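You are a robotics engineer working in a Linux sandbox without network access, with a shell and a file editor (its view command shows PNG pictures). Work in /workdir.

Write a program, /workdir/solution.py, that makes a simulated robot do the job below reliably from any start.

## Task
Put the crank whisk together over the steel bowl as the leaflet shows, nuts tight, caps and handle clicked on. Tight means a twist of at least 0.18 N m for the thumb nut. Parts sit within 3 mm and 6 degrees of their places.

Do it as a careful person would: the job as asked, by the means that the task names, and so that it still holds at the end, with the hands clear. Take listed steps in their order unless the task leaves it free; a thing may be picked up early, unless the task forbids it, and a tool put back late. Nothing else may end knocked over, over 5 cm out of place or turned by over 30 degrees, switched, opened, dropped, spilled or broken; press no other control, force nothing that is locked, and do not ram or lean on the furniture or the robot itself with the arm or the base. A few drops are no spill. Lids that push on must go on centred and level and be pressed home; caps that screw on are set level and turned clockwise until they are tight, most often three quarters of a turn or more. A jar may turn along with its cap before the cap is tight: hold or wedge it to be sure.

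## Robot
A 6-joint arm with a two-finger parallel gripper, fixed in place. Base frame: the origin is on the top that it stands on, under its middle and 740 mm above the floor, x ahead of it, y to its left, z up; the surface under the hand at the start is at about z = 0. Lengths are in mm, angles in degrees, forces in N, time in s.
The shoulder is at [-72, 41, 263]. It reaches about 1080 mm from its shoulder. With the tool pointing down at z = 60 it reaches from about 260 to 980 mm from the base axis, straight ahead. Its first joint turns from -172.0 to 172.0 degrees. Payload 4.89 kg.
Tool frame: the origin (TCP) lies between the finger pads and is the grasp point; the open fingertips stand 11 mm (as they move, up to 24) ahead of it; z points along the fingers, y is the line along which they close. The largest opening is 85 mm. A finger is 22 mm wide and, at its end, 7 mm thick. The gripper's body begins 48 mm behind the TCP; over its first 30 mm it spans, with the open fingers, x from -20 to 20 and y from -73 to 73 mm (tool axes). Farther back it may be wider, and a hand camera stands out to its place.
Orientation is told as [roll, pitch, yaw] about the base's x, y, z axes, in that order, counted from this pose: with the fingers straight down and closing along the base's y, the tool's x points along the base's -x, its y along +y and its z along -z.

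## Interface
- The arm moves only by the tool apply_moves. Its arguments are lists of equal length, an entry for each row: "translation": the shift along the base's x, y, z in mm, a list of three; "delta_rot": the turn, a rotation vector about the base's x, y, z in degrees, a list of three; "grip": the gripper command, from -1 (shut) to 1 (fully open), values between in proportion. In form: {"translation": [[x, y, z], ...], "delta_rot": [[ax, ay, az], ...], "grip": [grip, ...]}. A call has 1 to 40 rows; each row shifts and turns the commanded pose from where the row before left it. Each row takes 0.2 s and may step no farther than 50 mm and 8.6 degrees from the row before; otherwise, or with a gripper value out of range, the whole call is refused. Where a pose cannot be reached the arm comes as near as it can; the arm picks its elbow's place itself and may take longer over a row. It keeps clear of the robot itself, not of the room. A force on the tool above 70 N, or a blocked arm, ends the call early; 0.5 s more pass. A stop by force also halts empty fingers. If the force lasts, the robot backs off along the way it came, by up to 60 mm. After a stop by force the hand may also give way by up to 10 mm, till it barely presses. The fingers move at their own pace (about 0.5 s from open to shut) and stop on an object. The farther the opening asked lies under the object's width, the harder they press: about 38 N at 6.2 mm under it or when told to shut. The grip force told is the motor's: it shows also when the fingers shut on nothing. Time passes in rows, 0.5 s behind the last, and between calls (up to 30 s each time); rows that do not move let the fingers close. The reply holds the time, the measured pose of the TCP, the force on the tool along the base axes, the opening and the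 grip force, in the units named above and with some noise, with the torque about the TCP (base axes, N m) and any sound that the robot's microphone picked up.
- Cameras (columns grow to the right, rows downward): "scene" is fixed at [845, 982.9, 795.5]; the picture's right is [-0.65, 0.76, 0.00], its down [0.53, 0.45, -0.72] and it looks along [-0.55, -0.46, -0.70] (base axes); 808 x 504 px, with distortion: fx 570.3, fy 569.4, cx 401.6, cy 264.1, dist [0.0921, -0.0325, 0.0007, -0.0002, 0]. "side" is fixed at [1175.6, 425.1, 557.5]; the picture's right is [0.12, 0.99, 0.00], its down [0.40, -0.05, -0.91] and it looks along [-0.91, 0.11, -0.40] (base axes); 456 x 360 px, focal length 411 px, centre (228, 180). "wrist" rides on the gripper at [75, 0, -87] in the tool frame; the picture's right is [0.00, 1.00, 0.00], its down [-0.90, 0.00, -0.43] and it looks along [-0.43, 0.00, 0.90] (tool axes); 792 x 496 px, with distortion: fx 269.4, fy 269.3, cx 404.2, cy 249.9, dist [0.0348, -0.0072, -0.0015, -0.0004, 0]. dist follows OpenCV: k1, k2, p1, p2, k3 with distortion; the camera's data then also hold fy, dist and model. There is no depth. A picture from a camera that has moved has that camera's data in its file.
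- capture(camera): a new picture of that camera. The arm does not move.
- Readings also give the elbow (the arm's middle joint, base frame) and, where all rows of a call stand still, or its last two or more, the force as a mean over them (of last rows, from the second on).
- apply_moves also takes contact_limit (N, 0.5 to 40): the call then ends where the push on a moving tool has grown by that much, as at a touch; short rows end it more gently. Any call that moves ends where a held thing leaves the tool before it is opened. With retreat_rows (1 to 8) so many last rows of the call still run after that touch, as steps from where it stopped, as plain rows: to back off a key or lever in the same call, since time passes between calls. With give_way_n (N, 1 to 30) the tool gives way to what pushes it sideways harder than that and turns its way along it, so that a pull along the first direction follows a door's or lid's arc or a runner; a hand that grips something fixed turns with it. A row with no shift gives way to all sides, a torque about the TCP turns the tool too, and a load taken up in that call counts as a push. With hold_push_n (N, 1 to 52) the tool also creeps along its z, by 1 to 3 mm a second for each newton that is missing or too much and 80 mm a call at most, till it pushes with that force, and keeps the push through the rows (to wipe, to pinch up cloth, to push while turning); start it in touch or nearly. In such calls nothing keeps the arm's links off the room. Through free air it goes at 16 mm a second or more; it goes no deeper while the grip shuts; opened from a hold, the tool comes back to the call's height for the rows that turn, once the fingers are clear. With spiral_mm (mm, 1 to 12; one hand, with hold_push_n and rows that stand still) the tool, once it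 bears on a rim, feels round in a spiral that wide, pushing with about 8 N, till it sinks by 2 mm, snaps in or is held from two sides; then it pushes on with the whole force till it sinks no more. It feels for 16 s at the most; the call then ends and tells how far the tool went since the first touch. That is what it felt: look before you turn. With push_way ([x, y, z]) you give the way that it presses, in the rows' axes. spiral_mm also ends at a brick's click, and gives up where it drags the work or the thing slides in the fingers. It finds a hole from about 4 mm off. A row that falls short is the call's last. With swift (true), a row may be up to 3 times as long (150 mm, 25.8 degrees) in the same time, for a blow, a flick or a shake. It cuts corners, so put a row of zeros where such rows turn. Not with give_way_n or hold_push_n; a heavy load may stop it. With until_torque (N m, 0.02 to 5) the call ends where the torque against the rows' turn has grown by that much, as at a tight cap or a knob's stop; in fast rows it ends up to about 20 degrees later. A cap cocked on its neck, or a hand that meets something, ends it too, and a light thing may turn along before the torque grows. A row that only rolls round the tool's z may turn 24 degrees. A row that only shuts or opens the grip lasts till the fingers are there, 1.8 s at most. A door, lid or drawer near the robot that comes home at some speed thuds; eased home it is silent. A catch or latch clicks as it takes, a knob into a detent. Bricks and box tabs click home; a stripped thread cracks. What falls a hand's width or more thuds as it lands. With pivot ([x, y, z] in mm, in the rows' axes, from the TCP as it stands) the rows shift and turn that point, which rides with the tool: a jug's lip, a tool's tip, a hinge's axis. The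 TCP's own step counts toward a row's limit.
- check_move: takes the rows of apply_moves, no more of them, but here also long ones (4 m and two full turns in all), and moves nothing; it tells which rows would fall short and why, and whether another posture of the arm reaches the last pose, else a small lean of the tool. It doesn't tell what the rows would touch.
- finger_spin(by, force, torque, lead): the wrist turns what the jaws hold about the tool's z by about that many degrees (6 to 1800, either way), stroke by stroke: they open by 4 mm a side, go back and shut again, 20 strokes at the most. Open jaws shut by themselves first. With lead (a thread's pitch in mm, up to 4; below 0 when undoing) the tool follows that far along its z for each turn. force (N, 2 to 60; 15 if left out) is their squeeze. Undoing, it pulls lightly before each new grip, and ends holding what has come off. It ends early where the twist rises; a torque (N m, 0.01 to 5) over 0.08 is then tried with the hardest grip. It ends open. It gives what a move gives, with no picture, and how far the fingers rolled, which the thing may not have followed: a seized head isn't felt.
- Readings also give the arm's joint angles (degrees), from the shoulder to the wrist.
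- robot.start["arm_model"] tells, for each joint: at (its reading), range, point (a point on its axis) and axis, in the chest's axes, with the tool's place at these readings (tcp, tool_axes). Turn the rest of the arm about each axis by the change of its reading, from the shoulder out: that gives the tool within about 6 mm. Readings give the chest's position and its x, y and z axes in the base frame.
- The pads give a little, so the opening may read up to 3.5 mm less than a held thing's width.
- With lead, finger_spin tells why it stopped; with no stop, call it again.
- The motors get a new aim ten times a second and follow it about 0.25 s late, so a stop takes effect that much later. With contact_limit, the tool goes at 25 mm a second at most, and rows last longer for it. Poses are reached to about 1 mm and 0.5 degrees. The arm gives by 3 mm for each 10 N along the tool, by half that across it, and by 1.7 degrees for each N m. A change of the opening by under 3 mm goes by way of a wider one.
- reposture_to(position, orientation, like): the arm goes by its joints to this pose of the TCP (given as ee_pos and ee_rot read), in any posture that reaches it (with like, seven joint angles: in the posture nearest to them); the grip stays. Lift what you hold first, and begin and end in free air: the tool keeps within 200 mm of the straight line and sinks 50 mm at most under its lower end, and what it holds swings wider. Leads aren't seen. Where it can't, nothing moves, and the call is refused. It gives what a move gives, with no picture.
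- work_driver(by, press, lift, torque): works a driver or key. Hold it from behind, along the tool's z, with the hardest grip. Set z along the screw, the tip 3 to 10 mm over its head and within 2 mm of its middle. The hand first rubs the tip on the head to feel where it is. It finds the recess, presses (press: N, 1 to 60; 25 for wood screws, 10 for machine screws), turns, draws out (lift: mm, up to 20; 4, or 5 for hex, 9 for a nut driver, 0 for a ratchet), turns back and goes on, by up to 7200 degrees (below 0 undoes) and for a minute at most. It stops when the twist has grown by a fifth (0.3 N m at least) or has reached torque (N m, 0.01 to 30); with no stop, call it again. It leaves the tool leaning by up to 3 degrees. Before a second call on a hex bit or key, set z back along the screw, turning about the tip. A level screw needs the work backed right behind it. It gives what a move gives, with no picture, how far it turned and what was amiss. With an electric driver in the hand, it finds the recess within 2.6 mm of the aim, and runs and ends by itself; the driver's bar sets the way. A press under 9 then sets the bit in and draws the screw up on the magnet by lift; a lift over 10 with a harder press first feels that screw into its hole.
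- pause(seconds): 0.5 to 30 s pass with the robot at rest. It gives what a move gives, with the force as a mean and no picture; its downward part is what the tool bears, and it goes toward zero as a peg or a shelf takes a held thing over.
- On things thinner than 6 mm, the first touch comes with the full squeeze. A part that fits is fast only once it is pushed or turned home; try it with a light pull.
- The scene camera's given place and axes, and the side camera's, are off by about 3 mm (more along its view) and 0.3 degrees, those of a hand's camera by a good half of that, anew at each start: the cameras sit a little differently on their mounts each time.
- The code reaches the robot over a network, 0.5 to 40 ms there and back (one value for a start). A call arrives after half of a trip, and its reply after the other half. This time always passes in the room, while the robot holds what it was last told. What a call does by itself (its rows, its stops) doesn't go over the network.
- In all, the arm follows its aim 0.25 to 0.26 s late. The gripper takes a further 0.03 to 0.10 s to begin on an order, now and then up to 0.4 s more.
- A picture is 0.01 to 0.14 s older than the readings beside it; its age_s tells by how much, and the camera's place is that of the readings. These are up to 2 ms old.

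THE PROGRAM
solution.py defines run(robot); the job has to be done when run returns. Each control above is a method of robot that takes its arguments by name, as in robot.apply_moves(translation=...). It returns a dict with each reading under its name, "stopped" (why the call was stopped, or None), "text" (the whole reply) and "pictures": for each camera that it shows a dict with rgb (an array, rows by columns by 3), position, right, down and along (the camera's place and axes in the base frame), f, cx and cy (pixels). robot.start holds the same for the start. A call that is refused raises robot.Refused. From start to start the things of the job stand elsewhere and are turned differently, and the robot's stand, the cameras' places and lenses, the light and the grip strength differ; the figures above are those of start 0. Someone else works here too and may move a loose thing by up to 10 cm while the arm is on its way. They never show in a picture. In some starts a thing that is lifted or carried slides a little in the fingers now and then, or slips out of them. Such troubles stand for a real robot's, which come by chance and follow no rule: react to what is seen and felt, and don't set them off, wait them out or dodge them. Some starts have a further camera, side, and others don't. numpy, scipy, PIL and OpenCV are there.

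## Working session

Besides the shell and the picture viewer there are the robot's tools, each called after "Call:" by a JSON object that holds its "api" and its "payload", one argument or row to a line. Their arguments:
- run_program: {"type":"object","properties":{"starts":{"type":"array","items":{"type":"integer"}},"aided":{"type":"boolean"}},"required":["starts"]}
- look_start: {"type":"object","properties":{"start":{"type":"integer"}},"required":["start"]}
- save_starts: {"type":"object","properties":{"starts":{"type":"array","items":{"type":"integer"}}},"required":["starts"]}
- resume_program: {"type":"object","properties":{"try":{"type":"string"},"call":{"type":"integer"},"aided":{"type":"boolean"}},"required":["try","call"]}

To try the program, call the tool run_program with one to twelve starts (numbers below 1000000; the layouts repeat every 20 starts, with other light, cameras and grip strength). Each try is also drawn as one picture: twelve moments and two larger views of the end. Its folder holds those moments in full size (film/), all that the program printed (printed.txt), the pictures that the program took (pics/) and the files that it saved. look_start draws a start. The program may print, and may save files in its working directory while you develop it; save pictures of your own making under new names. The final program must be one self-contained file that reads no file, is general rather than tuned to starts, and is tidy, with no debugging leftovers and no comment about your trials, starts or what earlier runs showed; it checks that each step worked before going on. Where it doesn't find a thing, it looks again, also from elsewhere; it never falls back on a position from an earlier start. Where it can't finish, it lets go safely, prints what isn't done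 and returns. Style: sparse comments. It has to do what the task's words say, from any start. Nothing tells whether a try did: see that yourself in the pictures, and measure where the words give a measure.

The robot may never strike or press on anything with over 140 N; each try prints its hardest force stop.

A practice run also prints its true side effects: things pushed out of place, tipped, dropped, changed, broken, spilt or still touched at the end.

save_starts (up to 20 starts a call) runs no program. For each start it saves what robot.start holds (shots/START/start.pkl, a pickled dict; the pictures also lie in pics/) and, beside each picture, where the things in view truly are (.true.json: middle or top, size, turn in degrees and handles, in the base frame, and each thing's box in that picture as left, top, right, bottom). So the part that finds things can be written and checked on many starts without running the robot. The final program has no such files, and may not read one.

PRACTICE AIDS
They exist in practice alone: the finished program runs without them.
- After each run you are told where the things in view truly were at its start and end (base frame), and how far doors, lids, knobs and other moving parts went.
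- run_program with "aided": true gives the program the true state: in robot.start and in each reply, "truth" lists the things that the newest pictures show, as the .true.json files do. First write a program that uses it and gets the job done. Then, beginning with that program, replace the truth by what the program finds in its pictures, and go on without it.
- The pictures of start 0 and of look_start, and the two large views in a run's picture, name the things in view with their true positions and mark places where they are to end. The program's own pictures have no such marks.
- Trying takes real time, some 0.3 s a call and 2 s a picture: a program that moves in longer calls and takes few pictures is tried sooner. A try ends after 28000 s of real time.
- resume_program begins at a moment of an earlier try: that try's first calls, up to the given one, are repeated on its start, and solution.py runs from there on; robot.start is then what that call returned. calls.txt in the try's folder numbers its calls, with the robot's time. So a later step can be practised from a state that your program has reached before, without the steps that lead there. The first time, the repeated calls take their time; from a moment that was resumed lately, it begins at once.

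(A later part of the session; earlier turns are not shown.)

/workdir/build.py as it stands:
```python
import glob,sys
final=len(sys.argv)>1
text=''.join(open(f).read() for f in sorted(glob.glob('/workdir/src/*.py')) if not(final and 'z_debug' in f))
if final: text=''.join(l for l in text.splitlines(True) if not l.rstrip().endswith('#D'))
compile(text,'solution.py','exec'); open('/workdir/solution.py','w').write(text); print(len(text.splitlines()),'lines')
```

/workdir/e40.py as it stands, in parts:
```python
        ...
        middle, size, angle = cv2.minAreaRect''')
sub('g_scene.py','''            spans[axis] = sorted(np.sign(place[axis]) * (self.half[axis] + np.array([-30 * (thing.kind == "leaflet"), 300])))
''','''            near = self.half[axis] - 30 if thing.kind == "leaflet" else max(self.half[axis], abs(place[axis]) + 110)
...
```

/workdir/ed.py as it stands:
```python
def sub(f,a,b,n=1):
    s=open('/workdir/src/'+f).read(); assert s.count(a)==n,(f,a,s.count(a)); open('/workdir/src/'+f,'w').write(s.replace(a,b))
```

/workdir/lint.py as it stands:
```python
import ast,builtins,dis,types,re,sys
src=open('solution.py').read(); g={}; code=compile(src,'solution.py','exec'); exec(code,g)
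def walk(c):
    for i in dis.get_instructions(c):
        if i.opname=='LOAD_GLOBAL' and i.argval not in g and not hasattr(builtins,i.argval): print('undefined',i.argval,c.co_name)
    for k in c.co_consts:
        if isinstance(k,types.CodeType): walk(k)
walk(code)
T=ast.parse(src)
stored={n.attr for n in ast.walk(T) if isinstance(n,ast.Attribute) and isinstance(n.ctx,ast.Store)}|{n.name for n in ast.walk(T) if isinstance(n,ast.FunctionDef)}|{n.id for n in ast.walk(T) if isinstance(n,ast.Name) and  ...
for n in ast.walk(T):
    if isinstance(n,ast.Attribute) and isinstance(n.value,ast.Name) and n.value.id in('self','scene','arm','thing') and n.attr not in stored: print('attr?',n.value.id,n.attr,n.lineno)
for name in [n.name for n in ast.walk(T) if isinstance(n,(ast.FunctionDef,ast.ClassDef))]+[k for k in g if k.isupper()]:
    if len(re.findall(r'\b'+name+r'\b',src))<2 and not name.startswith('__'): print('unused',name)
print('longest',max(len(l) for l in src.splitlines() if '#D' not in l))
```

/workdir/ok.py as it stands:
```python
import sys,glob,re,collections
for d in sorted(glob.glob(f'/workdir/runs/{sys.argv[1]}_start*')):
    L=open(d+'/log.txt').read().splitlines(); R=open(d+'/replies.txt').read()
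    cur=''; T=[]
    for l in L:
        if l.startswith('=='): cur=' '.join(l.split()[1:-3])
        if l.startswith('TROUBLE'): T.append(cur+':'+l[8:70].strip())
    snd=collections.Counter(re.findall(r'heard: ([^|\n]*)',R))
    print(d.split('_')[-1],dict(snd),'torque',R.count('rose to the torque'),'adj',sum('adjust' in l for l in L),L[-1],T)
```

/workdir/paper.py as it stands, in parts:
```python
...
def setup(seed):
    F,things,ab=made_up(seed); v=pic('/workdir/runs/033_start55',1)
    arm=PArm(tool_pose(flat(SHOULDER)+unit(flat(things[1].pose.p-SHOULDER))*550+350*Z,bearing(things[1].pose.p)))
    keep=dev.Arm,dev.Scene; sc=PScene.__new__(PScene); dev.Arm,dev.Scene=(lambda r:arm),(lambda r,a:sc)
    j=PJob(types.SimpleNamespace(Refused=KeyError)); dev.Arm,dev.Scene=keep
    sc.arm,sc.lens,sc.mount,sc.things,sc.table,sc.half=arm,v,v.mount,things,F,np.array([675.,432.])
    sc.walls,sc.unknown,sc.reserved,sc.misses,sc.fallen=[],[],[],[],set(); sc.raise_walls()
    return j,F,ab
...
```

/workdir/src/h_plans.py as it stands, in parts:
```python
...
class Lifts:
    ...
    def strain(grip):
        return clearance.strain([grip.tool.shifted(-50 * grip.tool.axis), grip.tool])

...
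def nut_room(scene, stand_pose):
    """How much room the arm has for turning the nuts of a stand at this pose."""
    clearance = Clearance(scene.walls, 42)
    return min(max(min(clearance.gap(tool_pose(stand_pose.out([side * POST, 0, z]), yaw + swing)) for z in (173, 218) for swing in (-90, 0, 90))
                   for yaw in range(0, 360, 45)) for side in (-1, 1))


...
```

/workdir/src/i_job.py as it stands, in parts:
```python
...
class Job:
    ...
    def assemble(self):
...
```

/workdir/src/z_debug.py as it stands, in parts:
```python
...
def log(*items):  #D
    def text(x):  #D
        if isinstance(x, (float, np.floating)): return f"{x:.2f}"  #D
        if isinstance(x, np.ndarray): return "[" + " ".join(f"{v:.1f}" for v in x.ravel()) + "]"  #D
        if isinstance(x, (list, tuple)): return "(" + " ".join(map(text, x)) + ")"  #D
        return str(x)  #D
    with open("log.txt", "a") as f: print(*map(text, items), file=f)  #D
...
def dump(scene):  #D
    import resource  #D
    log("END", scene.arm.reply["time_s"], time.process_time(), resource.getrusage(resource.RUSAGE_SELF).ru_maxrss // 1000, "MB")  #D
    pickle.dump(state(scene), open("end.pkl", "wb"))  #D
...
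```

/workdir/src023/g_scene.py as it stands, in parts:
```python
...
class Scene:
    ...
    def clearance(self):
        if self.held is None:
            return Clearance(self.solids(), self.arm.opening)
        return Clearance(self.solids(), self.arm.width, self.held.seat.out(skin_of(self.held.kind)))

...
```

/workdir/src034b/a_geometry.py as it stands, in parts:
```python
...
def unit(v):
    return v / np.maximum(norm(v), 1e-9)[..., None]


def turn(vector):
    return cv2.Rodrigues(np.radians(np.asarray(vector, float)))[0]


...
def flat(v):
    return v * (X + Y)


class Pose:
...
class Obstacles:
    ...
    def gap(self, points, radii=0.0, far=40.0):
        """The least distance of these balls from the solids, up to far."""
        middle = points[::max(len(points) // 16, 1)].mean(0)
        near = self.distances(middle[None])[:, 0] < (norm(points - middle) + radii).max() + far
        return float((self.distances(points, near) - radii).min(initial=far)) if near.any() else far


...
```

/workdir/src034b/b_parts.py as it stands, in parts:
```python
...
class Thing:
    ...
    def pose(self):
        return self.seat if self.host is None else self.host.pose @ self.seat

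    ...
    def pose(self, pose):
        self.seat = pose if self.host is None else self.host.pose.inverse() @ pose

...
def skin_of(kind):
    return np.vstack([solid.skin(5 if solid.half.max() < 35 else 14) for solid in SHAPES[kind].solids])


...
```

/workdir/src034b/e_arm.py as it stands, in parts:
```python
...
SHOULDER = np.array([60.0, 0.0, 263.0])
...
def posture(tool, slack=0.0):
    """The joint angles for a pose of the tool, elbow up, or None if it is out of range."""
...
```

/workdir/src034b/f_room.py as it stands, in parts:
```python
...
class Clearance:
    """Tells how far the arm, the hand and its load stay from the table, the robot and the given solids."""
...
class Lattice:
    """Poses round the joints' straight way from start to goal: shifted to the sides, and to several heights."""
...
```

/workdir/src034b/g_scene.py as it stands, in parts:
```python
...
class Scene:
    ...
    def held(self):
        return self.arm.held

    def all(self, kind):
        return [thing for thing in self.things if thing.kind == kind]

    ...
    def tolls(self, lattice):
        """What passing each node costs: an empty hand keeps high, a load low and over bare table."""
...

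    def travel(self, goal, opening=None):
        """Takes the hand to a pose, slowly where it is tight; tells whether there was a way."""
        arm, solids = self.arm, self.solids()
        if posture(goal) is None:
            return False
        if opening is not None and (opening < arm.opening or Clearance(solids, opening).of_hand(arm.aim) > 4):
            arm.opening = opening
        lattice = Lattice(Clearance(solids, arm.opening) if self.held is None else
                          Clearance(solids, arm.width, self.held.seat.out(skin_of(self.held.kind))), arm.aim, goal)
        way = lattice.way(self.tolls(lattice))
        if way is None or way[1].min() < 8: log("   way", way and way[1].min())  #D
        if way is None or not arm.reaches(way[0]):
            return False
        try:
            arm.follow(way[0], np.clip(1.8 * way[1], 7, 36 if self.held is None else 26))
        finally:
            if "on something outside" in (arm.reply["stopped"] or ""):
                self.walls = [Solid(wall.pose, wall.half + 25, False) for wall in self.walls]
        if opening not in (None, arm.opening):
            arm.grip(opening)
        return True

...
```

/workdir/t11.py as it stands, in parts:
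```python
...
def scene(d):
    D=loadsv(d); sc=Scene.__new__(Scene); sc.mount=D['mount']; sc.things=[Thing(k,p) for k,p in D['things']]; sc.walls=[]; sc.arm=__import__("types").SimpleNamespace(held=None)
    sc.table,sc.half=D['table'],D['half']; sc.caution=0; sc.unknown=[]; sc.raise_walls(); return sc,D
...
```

View /workdir/runs/035_start60/film.png

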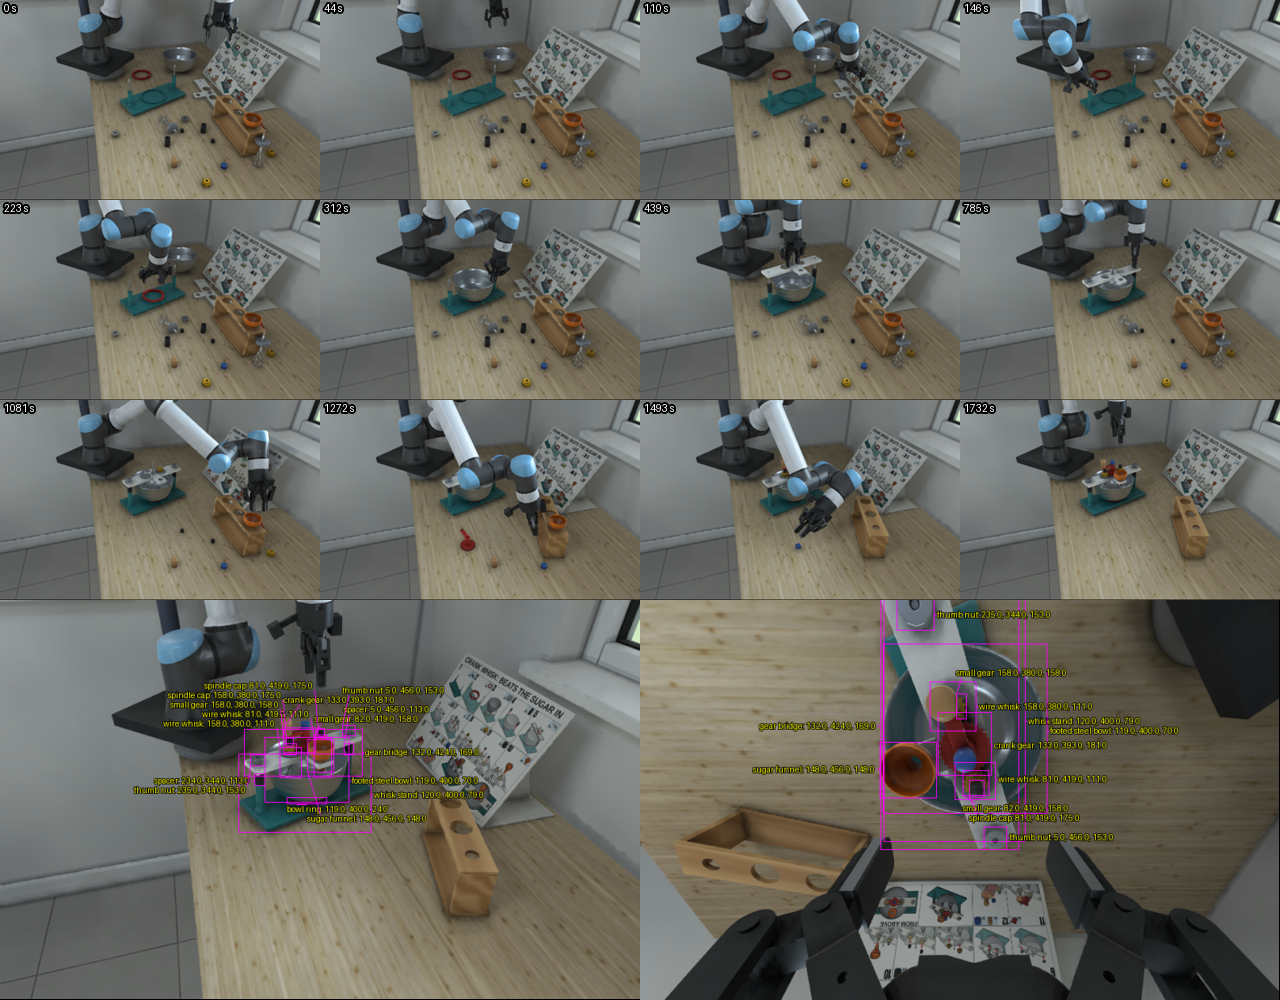

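```bash
cd /workdir && sed -n 196,226p runs/035_start72/log.txt | grep -v "pic " | cut -c1-150; echo; sed -n 18,90p paper/43.txt | cut -c1-130; grep -n -B8 -A3 "TROUBLE" runs/035_start60/log.txt | grep -v "pic " | cut -c1-190 | head -40
```

```text
   share 1.00
== whisk 0 858.10 122.36
  measure bridge [-1.8 -0.4 0.0] [0.0 0.0 0.1] 0.95 3
  plan whisk 85.00 45.00 9 27 3.45 ([0.0 0.0 70.0])
  confirm [651.4 45.6 24.6] [-0.5 -0.4 0.0] 0.79
  width 9.20 9
   held [-2.4 0.0 2.0] 0.79
  in hand -0.07 0.63
   at [-0.0 -0.1 64.9] [0.0 0.1 -1.0]
   at [-0.3 0.1 29.7] [0.7 -0.4 -0.9]
   at [-0.6 -0.0 11.5] [-0.4 0.3 -0.6]
   at [0.8 -0.1 1.4] [0.4 1.0 0.0]
   at [0.4 -0.3 -3.0] [0.0 -0.4 2.3]
   at [0.4 -0.3 -3.0] [-0.7 -0.7 3.9]
   share -1.00
== whisk 0 920.20 127.49
  rack [25.5 -25.5 0.0] -344.00 0.00
  measure rack [0.1 -0.2 0.0] [0.0 0.0 -0.0] 0.67 3
  plan whisk 85.00 60.00 9 27 5.90 ([0.0 0.0 70.0])
  confirm [642.7 476.0 24.6] [0.9 0.9 0.0] 0.63

  plan spacer 0.0 22.0 22 40 4.1 [array([ 0.,  0., 40.])]
== bridge 0 0.0 1489.6
  plan bridge 0.0 0.0 41.5 62 1.4 [array([ 0.,  0., 40.])]
== nut 0 0.0 1490.5
  plan nut 0.0 0.0 28 46 2.2 [array([ 0.,  0., 40.])]
   way 7.5
== nut 0 0.0 1492.4
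  plan nut 0.0 0.0 28 46 2.7 [array([ 0.,  0., 40.])]
   way None
   way None
   way None
   way None
   way None
   way None
   way None
   way None
TROUBLE no way to its place 
== nut 1 0.0 1530.5
  plan nut 0.0 0.0 28 46 2.6 [array([ 0.,  0., 40.])]
   way None
   way None
   way None
   way None
   way None
   way None
   way None
   way None
TROUBLE no way to its place 
== nut 2 0.0 1567.7
  plan nut 0.0 0.0 28 46 2.6 [array([ 0.,  0., 40.])]
   way None
   way None
   way None
   way None
   way None
   way None
   way None
   way None
TROUBLE no way to its place 
== nut 3 0.0 1604.5
  plan nut 0.0 0.0 28 46 2.6 [array([ 0.,  0., 40.])]
   way None
   way None
   way None
   way None
   way None
   way None
   way None
   way None
TROUBLE no way to its place 
== nut 4 0.0 1644.5
  plan nut 0.0 0.0 28 46 2.5 [array([ 0.,  0., 40.])]
   way 0.0
== whisk 0 0.0 1651.8
  plan whisk 85.0 60.0 9 27 3.8 [array([ 0.,  0., 70.])]
== whisk 0 0.0 1659.7
  plan whisk 85.0 45.0 9 27 5.6 [array([ 0.,  0., 70.])]
   way 2.2
== gear 0 0.0 1666.8
  plan gear 0.0 0.0 27 45 3.1 [array([ 0.,  0., 40.])]
== gear 0 0.0 1675.4
  plan gear 0.0 15.0 27 45 4.7 [array([ 0.,  0., 40.])]
== cap 0 0.0 1685.1
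  plan cap 0.0 0.0 16 34 1.9 [array([ 0.,  0., 40.])]
== cap 0 0.0 1687.3
  plan cap 0.0 15.0 16 34 3.1 [array([ 0.,  0., 40.])]
== funnel 0 0.0 1691.0
  plan funnel 0.0 0.0 58 76 1.2 [array([ 0.,  0., 70.])]
== crank 0 0.0 1692.6
  plan crank 0.0 8.0 21.5 39.5 3.4 [array([ 0.,  0., 40.])]
== handle 0 0.0 1694.4
  plan handle 0.0 15.0 22.5 40.5 3.0 [array([ 0.,  0., 40.])]
== blue cap 0 0.0 1697.5
54-  measure stand [-0.1 -0.2 0.0] [0.0 0.0 -0.1] 0.63 4
55-  plan ring 0.00 0.00 12 30 5.61 ([0.0 0.0 40.0])
56-   way 7.78
57-   short: would fall short: row 7 (row 7: the arm would meet the robot's body; short by 5.0 mm and 3.0 degrees; another posture of the arm reaches the last pose)
58:TROUBLE no way there 
59-== ring 1 154.10 79.28
60-  plan ring 0.00 0.00 12 30 5.70 ([0.0 0.0 40.0])
61-   way 7.78
--
77-  measure ring [0.9 0.5 1.0] [-0.0 0.4 -3.5] 0.90 3
78-  adjust ring [-0.6 -0.9 19.0] -153.51
79-== bowl 0 225.10 96.39
80-  plan bowl 0.00 12.00 2 38 1.19 ([0.0 0.0 40.0])
82-  confirm [-243.8 372.1 0.0] [-1.0 -1.3 0.0] 0.87
83-  width 0.00 2
84:TROUBLE the grasp missed 
85-== bowl 1 237.60 97.22
--
209-== whisk 0 871.20 140.08
210-  plan whisk 17.58 0.00 9 27 5.87 ([0.0 0.0 70.0])
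212-  confirm [280.6 928.1 95.4] [0.2 -0.2 0.0] 0.66
213-  width 9.00 9
215-   held [-0.1 -0.0 -0.0] 0.48
216-   ! call 201 stopped in row 15: the held thing left the tool
217:TROUBLE the whisk slipped out of the fingers 
218-== whisk 1 895.60 142.48
--
378-== blue cap 0 1409.70 231.97
379-  plan blue cap 0.00 15.00 21 39 3.60 ([0.0 0.0 40.0])
381-  confirm [370.1 835.9 0.0] [0.5 -0.1 0.0] 0.74
382-  width 20.90 21
384-   held [0.2 -0.0 0.1] 0.69
385-   ! call 408 stopped in row 16: the held thing left the tool
386:TROUBLE the blue cap slipped out of the fingers 
387-== blue cap 1 1431.80 235.59
```

```bash
cd /workdir && grep -n "plan whisk" runs/03[013]_start{32,52}/log.txt runs/035_start72/log.txt 2>/dev/null| cut -c1-150; cat > t86.py <<'E'
from paper import *
j,F,ab=setup(43)
class Stop(Exception): pass
old=dev.Lattice.way
def way(s,tolls):
    r=old(s,tolls)
    if r is None:
        pickle.dump(0,open('/tmp/x','wb'))
        st,g=s.spine[0],s.spine[-1]
        print('start',st.p,posture(st),'goal',g.p,posture(g),'gaps',s.clearance.gap(st),s.clearance.gap(g))
        print('stand',j.scene.all('stand')[0].pose.p,j.scene.all('stand')[0].pose.yaw,'nut_room',nut_room(j.scene,j.scene.all('stand')[0].pose))
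        for i in range(len(s.spine)-4,len(s.spine)):
            print('step',i,s.levels.round())
            print(np.array([[s.clearance.gap(s.pose(n)) for n in row] for row in s.nodes[i]]).round().astype(int))
        for w in j.scene.walls: print(w.pose.p,w.pose.yaw,w.half)
        raise Stop
    return r
dev.Lattice.way=way
try: j.assemble()
except Stop: pass
E
timeout 300 python3 t86.py
```

```text
runs/030_start32/log.txt:195:  plan whisk 85.00 45.00 9 27 3.45 ([0.0 0.0 70.0])
runs/030_start32/log.txt:212:  plan whisk 85.00 45.00 7 17 19.33 ([0.0 0.0 70.0])
runs/033_start52/log.txt:211:  plan whisk 85.00 45.00 9 27 3.45 ([0.0 0.0 70.0])
runs/033_start52/log.txt:279:  plan whisk 85.00 90.00 33 51 28.85 ([0.0 0.0 70.0])
runs/033_start52/log.txt:290:  plan whisk 85.00 60.00 9 27 3.95 ([0.0 0.0 70.0])
runs/035_start72/log.txt:202:  plan whisk 85.00 45.00 9 27 3.45 ([0.0 0.0 70.0])
runs/035_start72/log.txt:224:  plan whisk 85.00 60.00 9 27 5.90 ([0.0 0.0 70.0])
start [-487.81  140.25   68.24] [151.93  31.   112.99 143.98  90.    -3.71] goal [198.91 199.74 210.24] [ 21.76 -37.8  149.76 111.96  90.    -1.34] gaps 32.0 22.0
stand [148.68 317.47   0.  ] -66.89231419010991 nut_room 32.0
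step 36 [ 40.  70. 105. 140. 182. 210. 250. 290. 340. 400.]
[[ -99  -99  -99  -99  -99  -99  -99  -99  -99  -99]
 [-140  -91  -38  -32  -24  -15   -1   25   32   32]
 [-124  -81  -32    9   10   13   31   32   32   32]
 [ -68  -44  -10   -7   23   32   32   32   32   32]
 [ -26  -23  -18   -7   -3   -3   -4   -4   -4   -4]
 [ -26  -23  -18   -7   -3  -20  -33  -38  -40  -40]
 [ -26  -23  -18   -7   10   13    8   -7  -17  -20]
 [ -26  -23  -18    1   32   32   32   32   32   28]
 [ -26  -16   -7   16   32   32   32   32   32   32]]
step 37 [ 40.  70. 105. 140. 182. 210. 250. 290. 340. 400.]
[[ -99  -99  -99  -99  -99  -99  -99  -99  -99  -99]
 [-139  -90  -38  -34  -26  -16   -3   23   32   32]
 [-129  -85  -34    6    6    9   29   32   32   32]
 [ -77  -48  -10   -7   26   32   32   32   32   32]
 [ -26  -23  -13   -7    9    8    9   10   11    9]
 [ -26  -23  -18   -7   -8  -21  -29  -30  -30  -30]
 [ -26  -23  -18   -7   12   14   -2  -16  -25  -27]
 [ -26  -23  -18   -2   32   32   32   32   23   18]
 [ -26  -21  -12   17   32   32   32   32   32   32]]
step 38 [ 40.  70. 105. 140. 182. 210. 250. 290. 340. 400.]
[[-129  -84  -34  -51  -39  -28  -13    8   32   32]
 [-139  -90  -38  -36  -27  -16   -3   23   32   32]
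 [-133  -87  -36    2    2    5   27   32   32   32]
 [ -87  -55  -13   -2   20   32   32   32   32   32]
 [ -26  -16  -11   -7   21   22   21   21   21   22]
 [ -26  -23  -18   -7  -10  -18  -20  -19  -18  -19]
 [ -26  -23  -18   -7   14    9  -11  -24  -31  -32]
 [ -26  -23  -18   -4   30   32   32   24   13    8]
 [ -26  -23  -14   17   32   32   32   32   32   32]]
step 39 [ 40.  70. 105. 140. 182. 210. 250. 290. 340. 400.]
[[-135  -88  -36  -45  -31  -20   -7   15   32   32]
 [-139  -90  -38  -36  -27  -16   -3   23   32   32]
 [-136  -89  -37   -1   -1    2   26   32   32   32]
 [ -95  -62  -18    6   15   30   32   32   32   32]
 [ -37  -24   -9   -7   22   32   32   32   32   32]
 [ -26  -23  -18   -7   -7  -10   -9   -7   -8   -7]
 [ -26  -23  -18   -7   16    1  -18  -28  -34  -34]
 [ -26  -23  -18   -7   28   29   30   14    3   -1]
 [ -26  -23  -18   16   32   32   32   32   32   32]]
[-428.48  858.09  700.  ] 45.128177642822266 [1500.  165.  800.]
[-619.29 -137.24  700.  ] 45.128177642822266 [ 165. 1500.  800.]
```

```bash
cd /workdir && python3 - <<'E'
from ed import sub
sub('g_scene.py','''    def travel(self, goal, opening=None):''','''    def way(self, clearance, start, goal):
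        lattice = Lattice(clearance, start, goal)
        return lattice.way(self.tolls(lattice))

    def detour(self, clearance, start, goal):
        """A way by a roomy stop that lies out beside the goal or the start, or None."""
        for end, swing in itertools.product((goal, start), (-20, 20)):
            out = turn(swing * Z) @ flat(end.p - SHOULDER)
            stop = Pose(flat(SHOULDER) + 520 * unit(out) + 320 * Z, turn(swing * Z) @ end.R)
            last = clearance.gap(goal) > 0 and clearance.strain([stop]) < 1 and self.way(clearance, stop, goal)
            first = last and self.way(clearance, start, stop)
            if first:
                log("   detour", stop.p)  #D
                return first[0] + last[0], np.r_[first[1], last[1]]
        return None

    def travel(self, goal, opening=None):''')
sub('g_scene.py','''        lattice = Lattice(Clearance(solids, arm.opening) if self.held is None else
                          Clearance(solids, arm.width, self.held.seat.out(skin_of(self.held.kind))), arm.aim, goal)
        way = lattice.way(self.tolls(lattice))
''','''        clearance = (Clearance(solids, arm.opening) if self.held is None else
                     Clearance(solids, arm.width, self.held.seat.out(skin_of(self.held.kind))))
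        way = self.way(clearance, arm.aim, goal) or self.detour(clearance, arm.aim, goal)
''')
E
python3 build.py; timeout 500 python3 paper.py x 43 40; grep -n "detour\|way " paper/43.txt paper/40.txt | head -20; grep -c "way None" runs/03[345]_start*/log.txt | grep -v ":0"
```

```text
2387 lines
43 16/18 ok picks 18 hard [] [] 65s
40 16/3 ok picks 18 hard [] ['  drag [-86.5 291.4 144.3] [-0.2 -0.2 -1', '  drag [-86.5 291.4 144.3] [-0.2 -0.2 -1'] 73s
paper/43.txt:10:   way 5.5
paper/43.txt:23:   way 7.5
paper/43.txt:26:   detour [485.  299.6 320. ]
paper/43.txt:31:   way 2.2
paper/40.txt:3:   way 6.8
paper/40.txt:8:   way 6.0
paper/40.txt:25:   way 7.8
runs/033_start50/log.txt:7
runs/033_start51/log.txt:3
runs/033_start52/log.txt:13
runs/033_start54/log.txt:2
runs/033_start56/log.txt:7
runs/033_start57/log.txt:2
runs/033_start58/log.txt:3
runs/033_start59/log.txt:2
runs/034_start0/log.txt:7
runs/034_start1/log.txt:15
runs/034_start4/log.txt:3
runs/034_start57/log.txt:2
runs/034_start58/log.txt:3
runs/035_start60/log.txt:1
runs/035_start61/log.txt:5
runs/035_start62/log.txt:5
runs/035_start63/log.txt:1
runs/035_start68/log.txt:2
runs/035_start69/log.txt:5
runs/035_start72/log.txt:4
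runs/035_start77/log.txt:2
runs/035_start80/log.txt:3
```

```bash
cd /workdir; python3 build.py; python3 lint.py
```

```text
2387 lines
longest 146
```

Call:
{"api": "run_program", "payload": {
  "starts": [64,66,67,70,71,73,74,75,76,79],
  "aided": true
}}

```text
start 64: the program ran to its end; ended at 1556 s after 774 calls; force stops 0; side effects: none; picture: runs/036_start64/film.png
truly, at the start (base frame, mm): whisk stand middle [470.0, -59.0, 79.0], turned -49.0 degrees; bowl ring middle [279.0, 97.0, 6.0], turned -43.0 degrees; footed steel bowl middle [336.0, 368.0, 52.0], turned -116.0 degrees; gear bridge middle [576.0, 72.0, 37.0], turned -51.0 degrees; spacer middle [861.0, -372.0, 20.0], turned -75.0 degrees; wire whisk middle [903.0, -66.0, 22.0], turned -51.0 degrees; small gear middle [543.0, -512.0, 9.0], turned 74.0 degrees; spacer middle [961.0, -314.0, 20.0], turned 38.0 degrees; wire whisk middle [438.0, -349.0, 22.0], turned 31.0 degrees; small gear middle [775.0, -44.0, 9.0], turned -45.0 degrees; crank gear middle [643.0, -367.0, 32.0], turned 39.0 degrees; sugar funnel middle [868.0, -244.0, 116.0], turned -45.0 degrees; thumb nut middle [622.0, -236.0, 8.0], turned 106.0 degrees; spindle cap middle [424.0, -339.0, 7.0], turned 136.0 degrees; thumb nut middle [415.0, -260.0, 8.0], turned 164.0 degrees; spindle cap middle [393.0, -202.0, 7.0], turned 115.0 degrees
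truly, at the end (base frame, mm): whisk stand middle [469.0, -59.0, 79.0], turned -49.0 degrees; bowl ring middle [470.0, -57.0, 24.0], turned -32.0 degrees; footed steel bowl middle [469.0, -58.0, 70.0], turned 170.0 degrees; gear bridge middle [490.0, -41.0, 169.0], turned -49.0 degrees; spacer middle [555.0, -155.0, 113.0], turned -50.0 degrees; wire whisk middle [497.0, -90.0, 111.0], turned -55.0 degrees; small gear middle [442.0, -27.0, 158.0], turned 56.0 degrees; wire whisk middle [442.0, -27.0, 111.0], turned 164.0 degrees; small gear middle [497.0, -90.0, 158.0], turned -128.0 degrees; crank gear middle [479.0, -70.0, 181.0], turned -49.0 degrees; sugar funnel middle [517.0, -17.0, 148.0], turned 11.0 degrees; thumb nut middle [554.0, -155.0, 153.0], turned 65.0 degrees; spindle cap middle [497.0, -90.0, 175.0], turned 162.0 degrees; thumb nut middle [385.0, 37.0, 153.0], turned -164.0 degrees; spindle cap middle [442.0, -27.0, 175.0], turned 20.0 degrees; axle cap middle [469.0, -59.0, 204.0], turned 132.0 degrees

start 66: the program ran to its end; ended at 1367 s after 686 calls; force stops 0; side effects: none; picture: runs/036_start66/film.png
truly, at the start (base frame, mm): whisk stand middle [462.0, -146.0, 79.0], turned -39.0 degrees; bowl ring middle [205.0, -40.0, 6.0], turned -55.0 degrees; footed steel bowl middle [358.0, 185.0, 52.0], turned -47.0 degrees; gear bridge middle [570.0, 0.0, 37.0], turned -42.0 degrees; spacer middle [441.0, -447.0, 20.0], turned -13.0 degrees; wire whisk middle [623.0, -479.0, 22.0], turned -45.0 degrees; small gear middle [687.0, -333.0, 9.0], turned -29.0 degrees; spacer middle [869.0, -487.0, 20.0], turned -32.0 degrees; wire whisk middle [780.0, -172.0, 64.0], turned -43.0 degrees; small gear middle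 [759.0, -359.0, 9.0], turned -2.0 degrees; crank gear middle [646.0, -278.0, 32.0], turned -122.0 degrees; sugar funnel middle [874.0, -286.0, 116.0], turned -30.0 degrees; thumb nut middle [767.0, -609.0, 8.0], turned -154.0 degrees; spindle cap middle [511.0, -365.0, 7.0], turned -96.0 degrees; thumb nut middle [476.0, -406.0, 8.0], turned 123.0 degrees; spindle cap middle [768.0, -440.0, 7.0], turned -113.0 degrees
truly, at the end (base frame, mm): whisk stand middle [462.0, -146.0, 79.0], turned -39.0 degrees; bowl ring middle [462.0, -146.0, 24.0], turned -70.0 degrees; footed steel bowl middle [461.0, -145.0, 70.0], turned -92.0 degrees; gear bridge middle [480.0, -125.0, 169.0], turned -39.0 degrees; spacer middle [561.0, -227.0, 113.0], turned 73.0 degrees; wire whisk middle [431.0, -119.0, 111.0], turned 13.0 degrees; small gear middle [431.0, -119.0, 158.0], turned -33.0 degrees; spacer middle [364.0, -65.0, 113.0], turned 94.0 degrees; wire whisk middle [496.0, -172.0, 111.0], turned 172.0 degrees; small gear middle [495.0, -172.0, 158.0], turned -65.0 degrees; crank gear middle [474.0, -156.0, 181.0], turned -40.0 degrees; sugar funnel middle [503.0, -96.0, 148.0], turned 36.0 degrees; thumb nut middle [363.0, -65.0, 153.0], turned -25.0 degrees; spindle cap middle [496.0, -172.0, 175.0], turned -90.0 degrees; thumb nut middle [561.0, -227.0, 153.0], turned 179.0 degrees; spindle cap middle [431.0, -119.0, 175.0], turned -108.0 degrees

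start 67: the program ran to its end; ended at 1573 s after 859 calls; force stops 0; side effects: none; picture: runs/036_start67/film.png
truly, at the start (base frame, mm): whisk stand middle [475.0, -142.0, 79.0], turned -45.0 degrees; bowl ring middle [221.0, -21.0, 6.0], turned -70.0 degrees; footed steel bowl middle [334.0, 196.0, 52.0], turned -44.0 degrees; gear bridge middle [579.0, -11.0, 37.0], turned -51.0 degrees; spacer middle [830.0, -159.0, 20.0], turned 58.0 degrees; wire whisk middle [982.0, -312.0, 22.0], turned 41.0 degrees; small gear middle [556.0, -602.0, 9.0], turned -154.0 degrees; spacer middle [782.0, -504.0, 20.0], turned 29.0 degrees; wire whisk middle [906.0, -243.0, 25.0], turned 160.0 degrees; small gear middle [554.0, -397.0, 9.0], turned 113.0 degrees; crank gear middle [705.0, -274.0, 32.0], turned -45.0 degrees; sugar funnel middle [859.0, -302.0, 116.0], turned -46.0 degrees; thumb nut middle [698.0, -435.0, 8.0], turned -171.0 degrees; spindle cap middle [672.0, -626.0, 7.0], turned 71.0 degrees; thumb nut middle [472.0, -306.0, 8.0], turned 31.0 degrees; spindle cap middle [799.0, -364.0, 7.0], turned 179.0 degrees
truly, at the end (base frame, mm): whisk stand middle [475.0, -142.0, 79.0], turned -45.0 degrees; bowl ring middle [475.0, -141.0, 24.0], turned -110.0 degrees; footed steel bowl middle [475.0, -143.0, 70.0], turned -85.0 degrees; gear bridge middle [494.0, -123.0, 169.0], turned -45.0 degrees; spacer middle [384.0, -51.0, 113.0], turned 159.0 degrees; wire whisk middle [505.0, -172.0, 111.0], turned 167.0 degrees; small gear middle [505.0, -172.0, 158.0], turned -74.0 degrees; spacer middle [565.0, -233.0, 113.0], turned 37.0 degrees; wire whisk middle [445.0, -112.0, 111.0], turned 100.0 degrees; small gear middle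 [445.0, -112.0, 158.0], turned 162.0 degrees; crank gear middle [486.0, -152.0, 181.0], turned -44.0 degrees; sugar funnel middle [521.0, -97.0, 148.0], turned 15.0 degrees; thumb nut middle [566.0, -233.0, 153.0], turned 175.0 degrees; spindle cap middle [445.0, -112.0, 175.0], turned 81.0 degrees; thumb nut middle [384.0, -52.0, 153.0], turned -83.0 degrees; spindle cap middle [505.0, -172.0, 175.0], turned 90.0 degrees

start 70: the program ran to its end; ended at 1577 s after 773 calls; force stops 0; side effects: none; picture: runs/036_start70/film.png
truly, at the start (base frame, mm): whisk stand middle [362.0, 124.0, 79.0], turned 0.0 degrees; bowl ring middle [353.0, -62.0, 6.0], turned -117.0 degrees; footed steel bowl middle [-27.0, 273.0, 52.0], turned -71.0 degrees; gear bridge middle [383.0, 290.0, 37.0], turned 180.0 degrees; spacer middle [791.0, 114.0, 20.0], turned 121.0 degrees; wire whisk middle [804.0, 214.0, 22.0], turned -85.0 degrees; small gear middle [872.0, 161.0, 9.0], turned -65.0 degrees; spacer middle [576.0, 194.0, 20.0], turned -97.0 degrees; wire whisk middle [709.0, 7.0, 22.0], turned 150.0 degrees; small gear middle [761.0, -152.0, 9.0], turned 164.0 degrees; crank gear middle [780.0, 432.0, 32.0], turned -22.0 degrees; sugar funnel middle [785.0, 305.0, 116.0], turned 0.0 degrees; thumb nut middle [534.0, -26.0, 8.0], turned 153.0 degrees; spindle cap middle [464.0, -2.0, 7.0], turned -142.0 degrees; thumb nut middle [471.0, -87.0, 8.0], turned -96.0 degrees; spindle cap middle [897.0, 47.0, 7.0], turned 57.0 degrees
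truly, at the end (base frame, mm): whisk stand middle [408.0, 117.0, 79.0], turned -9.0 degrees; bowl ring middle [409.0, 117.0, 24.0], turned -31.0 degrees; footed steel bowl middle [408.0, 117.0, 70.0], turned -143.0 degrees; gear bridge middle [412.0, 144.0, 169.0], turned -9.0 degrees; spacer middle [282.0, 138.0, 113.0], turned 131.0 degrees; wire whisk middle [449.0, 109.0, 111.0], turned -9.0 degrees; small gear middle [449.0, 109.0, 158.0], turned -75.0 degrees; spacer middle [535.0, 96.0, 113.0], turned -35.0 degrees; wire whisk middle [367.0, 124.0, 111.0], turned 0.0 degrees; small gear middle [367.0, 124.0, 158.0], turned 174.0 degrees; crank gear middle [423.0, 114.0, 181.0], turned -9.0 degrees; sugar funnel middle [418.0, 180.0, 148.0], turned 60.0 degrees; thumb nut middle [535.0, 96.0, 153.0], turned 34.0 degrees; spindle cap middle [449.0, 109.0, 175.0], turned -81.0 degrees; thumb nut middle [282.0, 137.0, 153.0], turned -83.0 degrees; spindle cap middle [367.0, 124.0, 175.0], turned 57.0 degrees

start 71: the program ran to its end; ended at 1414 s after 728 calls; force stops 0; side effects: none; picture: runs/036_start71/film.png
truly, at the start (base frame, mm): whisk stand middle [295.0, -345.0, 79.0], turned -90.0 degrees; bowl ring middle [248.0, -65.0, 6.0], turned -66.0 degrees; footed steel bowl middle [450.0, 30.0, 52.0], turned 91.0 degrees; gear bridge middle [444.0, -294.0, 37.0], turned -92.0 degrees; spacer middle [335.0, -605.0, 20.0], turned 98.0 degrees; wire whisk middle [187.0, -521.0, 22.0], turned 29.0 degrees; small gear middle [17.0, -647.0, 9.0], turned 17.0 degrees; spacer middle [284.0, -877.0, 20.0], turned 76.0 degrees; wire whisk middle [373.0, -775.0, 22.0], turned -66.0 degrees; small gear middle [192.0, -640.0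, 9.0], turned -151.0 degrees; crank gear middle [376.0, -691.0, 32.0], turned 111.0 degrees; sugar funnel middle [480.0, -716.0, 116.0], turned -93.0 degrees; thumb nut middle [182.0, -263.0, 8.0], turned -124.0 degrees; spindle cap middle [145.0, -628.0, 7.0], turned 49.0 degrees; thumb nut middle [256.0, -696.0, 8.0], turned -68.0 degrees; spindle cap middle [346.0, -547.0, 7.0], turned -180.0 degrees
truly, at the end (base frame, mm): whisk stand middle [295.0, -345.0, 79.0], turned -90.0 degrees; bowl ring middle [295.0, -343.0, 24.0], turned -176.0 degrees; footed steel bowl middle [295.0, -344.0, 70.0], turned 64.0 degrees; gear bridge middle [323.0, -345.0, 169.0], turned -90.0 degrees; spacer middle [295.0, -472.0, 113.0], turned 87.0 degrees; wire whisk middle [294.0, -302.0, 111.0], turned 103.0 degrees; small gear middle [294.0, -302.0, 158.0], turned 29.0 degrees; spacer middle [295.0, -217.0, 113.0], turned 87.0 degrees; wire whisk middle [294.0, -386.0, 111.0], turned 32.0 degrees; small gear middle [294.0, -386.0, 158.0], turned 149.0 degrees; crank gear middle [295.0, -360.0, 181.0], turned -90.0 degrees; sugar funnel middle [359.0, -345.0, 148.0], turned -33.0 degrees; thumb nut middle [294.0, -217.0, 153.0], turned 159.0 degrees; spindle cap middle [294.0, -302.0, 175.0], turned 59.0 degrees; thumb nut middle [295.0, -473.0, 153.0], turned -82.0 degrees; spindle cap middle [294.0, -386.0, 175.0], turned -149.0 degrees

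start 73: the program ran to its end; ended at 1472 s after 798 calls; force stops 0; side effects: none; picture: runs/036_start73/film.png
truly, at the start (base frame, mm): whisk stand middle [176.0, 599.0, 79.0], turned -6.0 degrees; bowl ring middle [115.0, 777.0, 6.0], turned -67.0 degrees; footed steel bowl middle [445.0, 837.0, 52.0], turned -89.0 degrees; gear bridge middle [454.0, 562.0, 37.0], turned -84.0 degrees; spacer middle [486.0, 367.0, 20.0], turned 172.0 degrees; wire whisk middle [570.0, 257.0, 22.0], turned 111.0 degrees; small gear middle [192.0, 83.0, 9.0], turned 170.0 degrees; spacer middle [262.0, 123.0, 20.0], turned -172.0 degrees; wire whisk middle [364.0, 21.0, 22.0], turned -93.0 degrees; small gear middle [121.0, 321.0, 9.0], turned 88.0 degrees; crank gear middle [273.0, 431.0, 32.0], turned 87.0 degrees; sugar funnel middle [466.0, 116.0, 116.0], turned -87.0 degrees; thumb nut middle [227.0, 262.0, 8.0], turned 85.0 degrees; spindle cap middle [316.0, 177.0, 7.0], turned -139.0 degrees; thumb nut middle [542.0, 199.0, 8.0], turned 88.0 degrees; spindle cap middle [167.0, 237.0, 7.0], turned 47.0 degrees
truly, at the end (base frame, mm): whisk stand middle [176.0, 598.0, 79.0], turned -6.0 degrees; bowl ring middle [176.0, 597.0, 24.0], turned -82.0 degrees; footed steel bowl middle [176.0, 599.0, 70.0], turned -135.0 degrees; gear bridge middle [178.0, 626.0, 169.0], turned -6.0 degrees; spacer middle [304.0, 586.0, 113.0], turned 126.0 degrees; wire whisk middle [218.0, 594.0, 111.0], turned -164.0 degrees; small gear middle [218.0, 594.0, 158.0], turned 123.0 degrees; spacer middle [49.0, 612.0, 113.0], turned 136.0 degrees; wire whisk middle [135.0, 604.0, 111.0], turned 9.0 degrees; small gear middle [135.0, 603.0, 158.0], turned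 8.0 degrees; crank gear middle [191.0, 598.0, 181.0], turned -5.0 degrees; sugar funnel middle [181.0, 662.0, 148.0], turned -13.0 degrees; thumb nut middle [303.0, 585.0, 153.0], turned 90.0 degrees; spindle cap middle [135.0, 604.0, 175.0], turned -135.0 degrees; thumb nut middle [49.0, 611.0, 153.0], turned -179.0 degrees; axle cap middle [176.0, 599.0, 204.0], turned 104.0 degrees

start 74: the program ran to its end; ended at 1500 s after 802 calls; force stops 0; side effects: none; picture: runs/036_start74/film.png
truly, at the start (base frame, mm): whisk stand middle [438.0, 126.0, 79.0], turned 0.0 degrees; bowl ring middle [282.0, -58.0, 6.0], turned 64.0 degrees; footed steel bowl middle [64.0, 273.0, 52.0], turned 125.0 degrees; gear bridge middle [404.0, 293.0, 37.0], turned 174.0 degrees; spacer middle [731.0, 485.0, 20.0], turned 96.0 degrees; wire whisk middle [915.0, 137.0, 22.0], turned 17.0 degrees; small gear middle [970.0, 271.0, 9.0], turned -55.0 degrees; spacer middle [608.0, -92.0, 20.0], turned 97.0 degrees; wire whisk middle [645.0, -11.0, 22.0], turned -158.0 degrees; small gear middle [757.0, 160.0, 9.0], turned 101.0 degrees; crank gear middle [828.0, -98.0, 32.0], turned 108.0 degrees; sugar funnel middle [834.0, 301.0, 116.0], turned 1.0 degrees; thumb nut middle [701.0, 149.0, 8.0], turned -44.0 degrees; spindle cap middle [436.0, -31.0, 7.0], turned -30.0 degrees; thumb nut middle [696.0, 211.0, 8.0], turned -140.0 degrees; spindle cap middle [860.0, 64.0, 7.0], turned -82.0 degrees
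truly, at the end (base frame, mm): whisk stand middle [438.0, 126.0, 79.0], turned 0.0 degrees; bowl ring middle [439.0, 126.0, 24.0], turned 138.0 degrees; footed steel bowl middle [438.0, 126.0, 70.0], turned 65.0 degrees; gear bridge middle [438.0, 153.0, 170.0], turned 0.0 degrees; spacer middle [310.0, 126.0, 113.0], turned 152.0 degrees; wire whisk middle [480.0, 125.0, 111.0], turned -81.0 degrees; small gear middle [480.0, 125.0, 158.0], turned -94.0 degrees; spacer middle [565.0, 125.0, 113.0], turned -160.0 degrees; wire whisk middle [396.0, 125.0, 111.0], turned -139.0 degrees; small gear middle [396.0, 125.0, 158.0], turned 101.0 degrees; crank gear middle [453.0, 125.0, 181.0], turned 1.0 degrees; sugar funnel middle [438.0, 189.0, 149.0], turned 70.0 degrees; thumb nut middle [310.0, 126.0, 153.0], turned -114.0 degrees; spindle cap middle [480.0, 125.0, 175.0], turned -121.0 degrees; thumb nut middle [566.0, 126.0, 153.0], turned -88.0 degrees; spindle cap middle [396.0, 125.0, 175.0], turned -72.0 degrees

start 75: the program ran to its end; ended at 1407 s after 699 calls; force stops 0; side effects: none; picture: runs/036_start75/film.png
truly, at the start (base frame, mm): whisk stand middle [142.0, -324.0, 79.0], turned -166.0 degrees; bowl ring middle [211.0, -76.0, 6.0], turned -80.0 degrees; footed steel bowl middle [478.0, -17.0, 52.0], turned 173.0 degrees; gear bridge middle [447.0, -330.0, 37.0], turned -98.0 degrees; spacer middle [27.0, -616.0, 20.0], turned -123.0 degrees; wire whisk middle [311.0, -721.0, 22.0], turned -175.0 degrees; small gear middle [46.0, -497.0, 9.0], turned 39.0 degrees; spacer middle [109.0, -730.0, 20.0], turned 174.0 degrees; wire whisk middle [257.0, -843.0, 22.0], turned -5.0 degrees; small gear middle [83.0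, -574.0, 9.0], turned -94.0 degrees; crank gear middle [44.0, -768.0, 32.0], turned 99.0 degrees; sugar funnel middle [437.0, -765.0, 116.0], turned -107.0 degrees; thumb nut middle [286.0, -488.0, 8.0], turned 87.0 degrees; spindle cap middle [254.0, -558.0, 7.0], turned -145.0 degrees; thumb nut middle [224.0, -704.0, 8.0], turned -140.0 degrees; spindle cap middle [302.0, -571.0, 7.0], turned 109.0 degrees
truly, at the end (base frame, mm): whisk stand middle [236.0, -293.0, 79.0], turned -167.0 degrees; bowl ring middle [237.0, -294.0, 24.0], turned -128.0 degrees; footed steel bowl middle [236.0, -294.0, 70.0], turned 66.0 degrees; gear bridge middle [242.0, -320.0, 169.0], turned -167.0 degrees; spacer middle [361.0, -266.0, 113.0], turned -31.0 degrees; wire whisk middle [277.0, -284.0, 111.0], turned 132.0 degrees; small gear middle [194.0, -303.0, 158.0], turned -28.0 degrees; spacer middle [111.0, -322.0, 113.0], turned -173.0 degrees; wire whisk middle [194.0, -303.0, 111.0], turned 165.0 degrees; small gear middle [277.0, -284.0, 158.0], turned -1.0 degrees; crank gear middle [221.0, -296.0, 181.0], turned -169.0 degrees; sugar funnel middle [250.0, -356.0, 148.0], turned -114.0 degrees; thumb nut middle [111.0, -321.0, 153.0], turned -15.0 degrees; spindle cap middle [194.0, -303.0, 175.0], turned 148.0 degrees; thumb nut middle [361.0, -265.0, 153.0], turned 171.0 degrees; spindle cap middle [277.0, -284.0, 175.0], turned 122.0 degrees

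start 76: the program ran to its end; ended at 1496 s after 689 calls; force stops 0; side effects: none; picture: runs/036_start76/film.png
truly, at the start (base frame, mm): whisk stand middle [3.0, 405.0, 79.0], turned 46.0 degrees; bowl ring middle [-175.0, 185.0, 6.0], turned 15.0 degrees; footed steel bowl middle [-432.0, 329.0, 52.0], turned -36.0 degrees; gear bridge middle [-140.0, 478.0, 37.0], turned 48.0 degrees; spacer middle [418.0, 521.0, 20.0], turned 138.0 degrees; wire whisk middle [98.0, 656.0, 62.0], turned -160.0 degrees; small gear middle [226.0, 477.0, 9.0], turned -139.0 degrees; spacer middle [353.0, 509.0, 20.0], turned -35.0 degrees; wire whisk middle [307.0, 772.0, 22.0], turned 134.0 degrees; small gear middle [138.0, 931.0, 9.0], turned 81.0 degrees; crank gear middle [27.0, 855.0, 32.0], turned 139.0 degrees; sugar funnel middle [162.0, 806.0, 116.0], turned 45.0 degrees; thumb nut middle [270.0, 447.0, 8.0], turned -14.0 degrees; spindle cap middle [319.0, 600.0, 7.0], turned -173.0 degrees; thumb nut middle [171.0, 357.0, 8.0], turned 13.0 degrees; spindle cap middle [412.0, 657.0, 7.0], turned -80.0 degrees
truly, at the end (base frame, mm): whisk stand middle [42.0, 446.0, 79.0], turned 47.0 degrees; bowl ring middle [42.0, 445.0, 24.0], turned -114.0 degrees; footed steel bowl middle [42.0, 445.0, 70.0], turned -94.0 degrees; gear bridge middle [22.0, 465.0, 169.0], turned 47.0 degrees; spacer middle [-46.0, 352.0, 113.0], turned -179.0 degrees; wire whisk middle [70.0, 476.0, 111.0], turned -178.0 degrees; small gear middle [13.0, 416.0, 158.0], turned 154.0 degrees; spacer middle [129.0, 539.0, 113.0], turned -13.0 degrees; wire whisk middle [13.0, 416.0, 111.0], turned -133.0 degrees; small gear middle [70.0, 476.0, 158.0], turned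 51.0 degrees; crank gear middle [52.0, 457.0, 181.0], turned 46.0 degrees; sugar funnel middle [-5.0, 490.0, 148.0], turned 97.0 degrees; thumb nut middle [-46.0, 352.0, 153.0], turned 64.0 degrees; spindle cap middle [13.0, 416.0, 175.0], turned -161.0 degrees; thumb nut middle [129.0, 539.0, 153.0], turned -49.0 degrees; spindle cap middle [70.0, 476.0, 175.0], turned -68.0 degrees

start 79: the program ran to its end; ended at 1448 s after 728 calls; force stops 1, the hardest at 76 N; side effects: none; picture: runs/036_start79/film.png
truly, at the start (base frame, mm): whisk stand middle [425.0, 87.0, 79.0], turned 19.0 degrees; bowl ring middle [165.0, 203.0, 6.0], turned 20.0 degrees; footed steel bowl middle [149.0, 428.0, 52.0], turned -1.0 degrees; gear bridge middle [512.0, 332.0, 37.0], turned -178.0 degrees; spacer middle [792.0, 114.0, 20.0], turned 23.0 degrees; wire whisk middle [908.0, 362.0, 22.0], turned -64.0 degrees; small gear middle [803.0, 602.0, 9.0], turned -93.0 degrees; spacer middle [662.0, 231.0, 20.0], turned 143.0 degrees; wire whisk middle [776.0, 280.0, 22.0], turned 18.0 degrees; small gear middle [729.0, 95.0, 9.0], turned -51.0 degrees; crank gear middle [960.0, 135.0, 32.0], turned 25.0 degrees; sugar funnel middle [833.0, 456.0, 116.0], turned 0.0 degrees; thumb nut middle [721.0, 622.0, 8.0], turned 167.0 degrees; spindle cap middle [698.0, 299.0, 7.0], turned -76.0 degrees; thumb nut middle [637.0, 165.0, 8.0], turned 70.0 degrees; spindle cap middle [827.0, 333.0, 7.0], turned 157.0 degrees
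truly, at the end (base frame, mm): whisk stand middle [441.0, 94.0, 79.0], turned 18.0 degrees; bowl ring middle [441.0, 94.0, 24.0], turned -91.0 degrees; footed steel bowl middle [442.0, 94.0, 70.0], turned -83.0 degrees; gear bridge middle [450.0, 68.0, 170.0], turned -162.0 degrees; spacer middle [319.0, 54.0, 113.0], turned 11.0 degrees; wire whisk middle [482.0, 107.0, 111.0], turned -108.0 degrees; small gear middle [402.0, 81.0, 158.0], turned -114.0 degrees; spacer middle [563.0, 133.0, 113.0], turned 168.0 degrees; wire whisk middle [402.0, 81.0, 111.0], turned 19.0 degrees; small gear middle [482.0, 107.0, 158.0], turned -43.0 degrees; crank gear middle [427.0, 90.0, 181.0], turned -163.0 degrees; sugar funnel middle [461.0, 33.0, 149.0], turned 28.0 degrees; thumb nut middle [320.0, 54.0, 153.0], turned 82.0 degrees; spindle cap middle [482.0, 107.0, 175.0], turned -88.0 degrees; thumb nut middle [563.0, 134.0, 153.0], turned 157.0 degrees; spindle cap middle [402.0, 81.0, 175.0], turned 106.0 degrees
```

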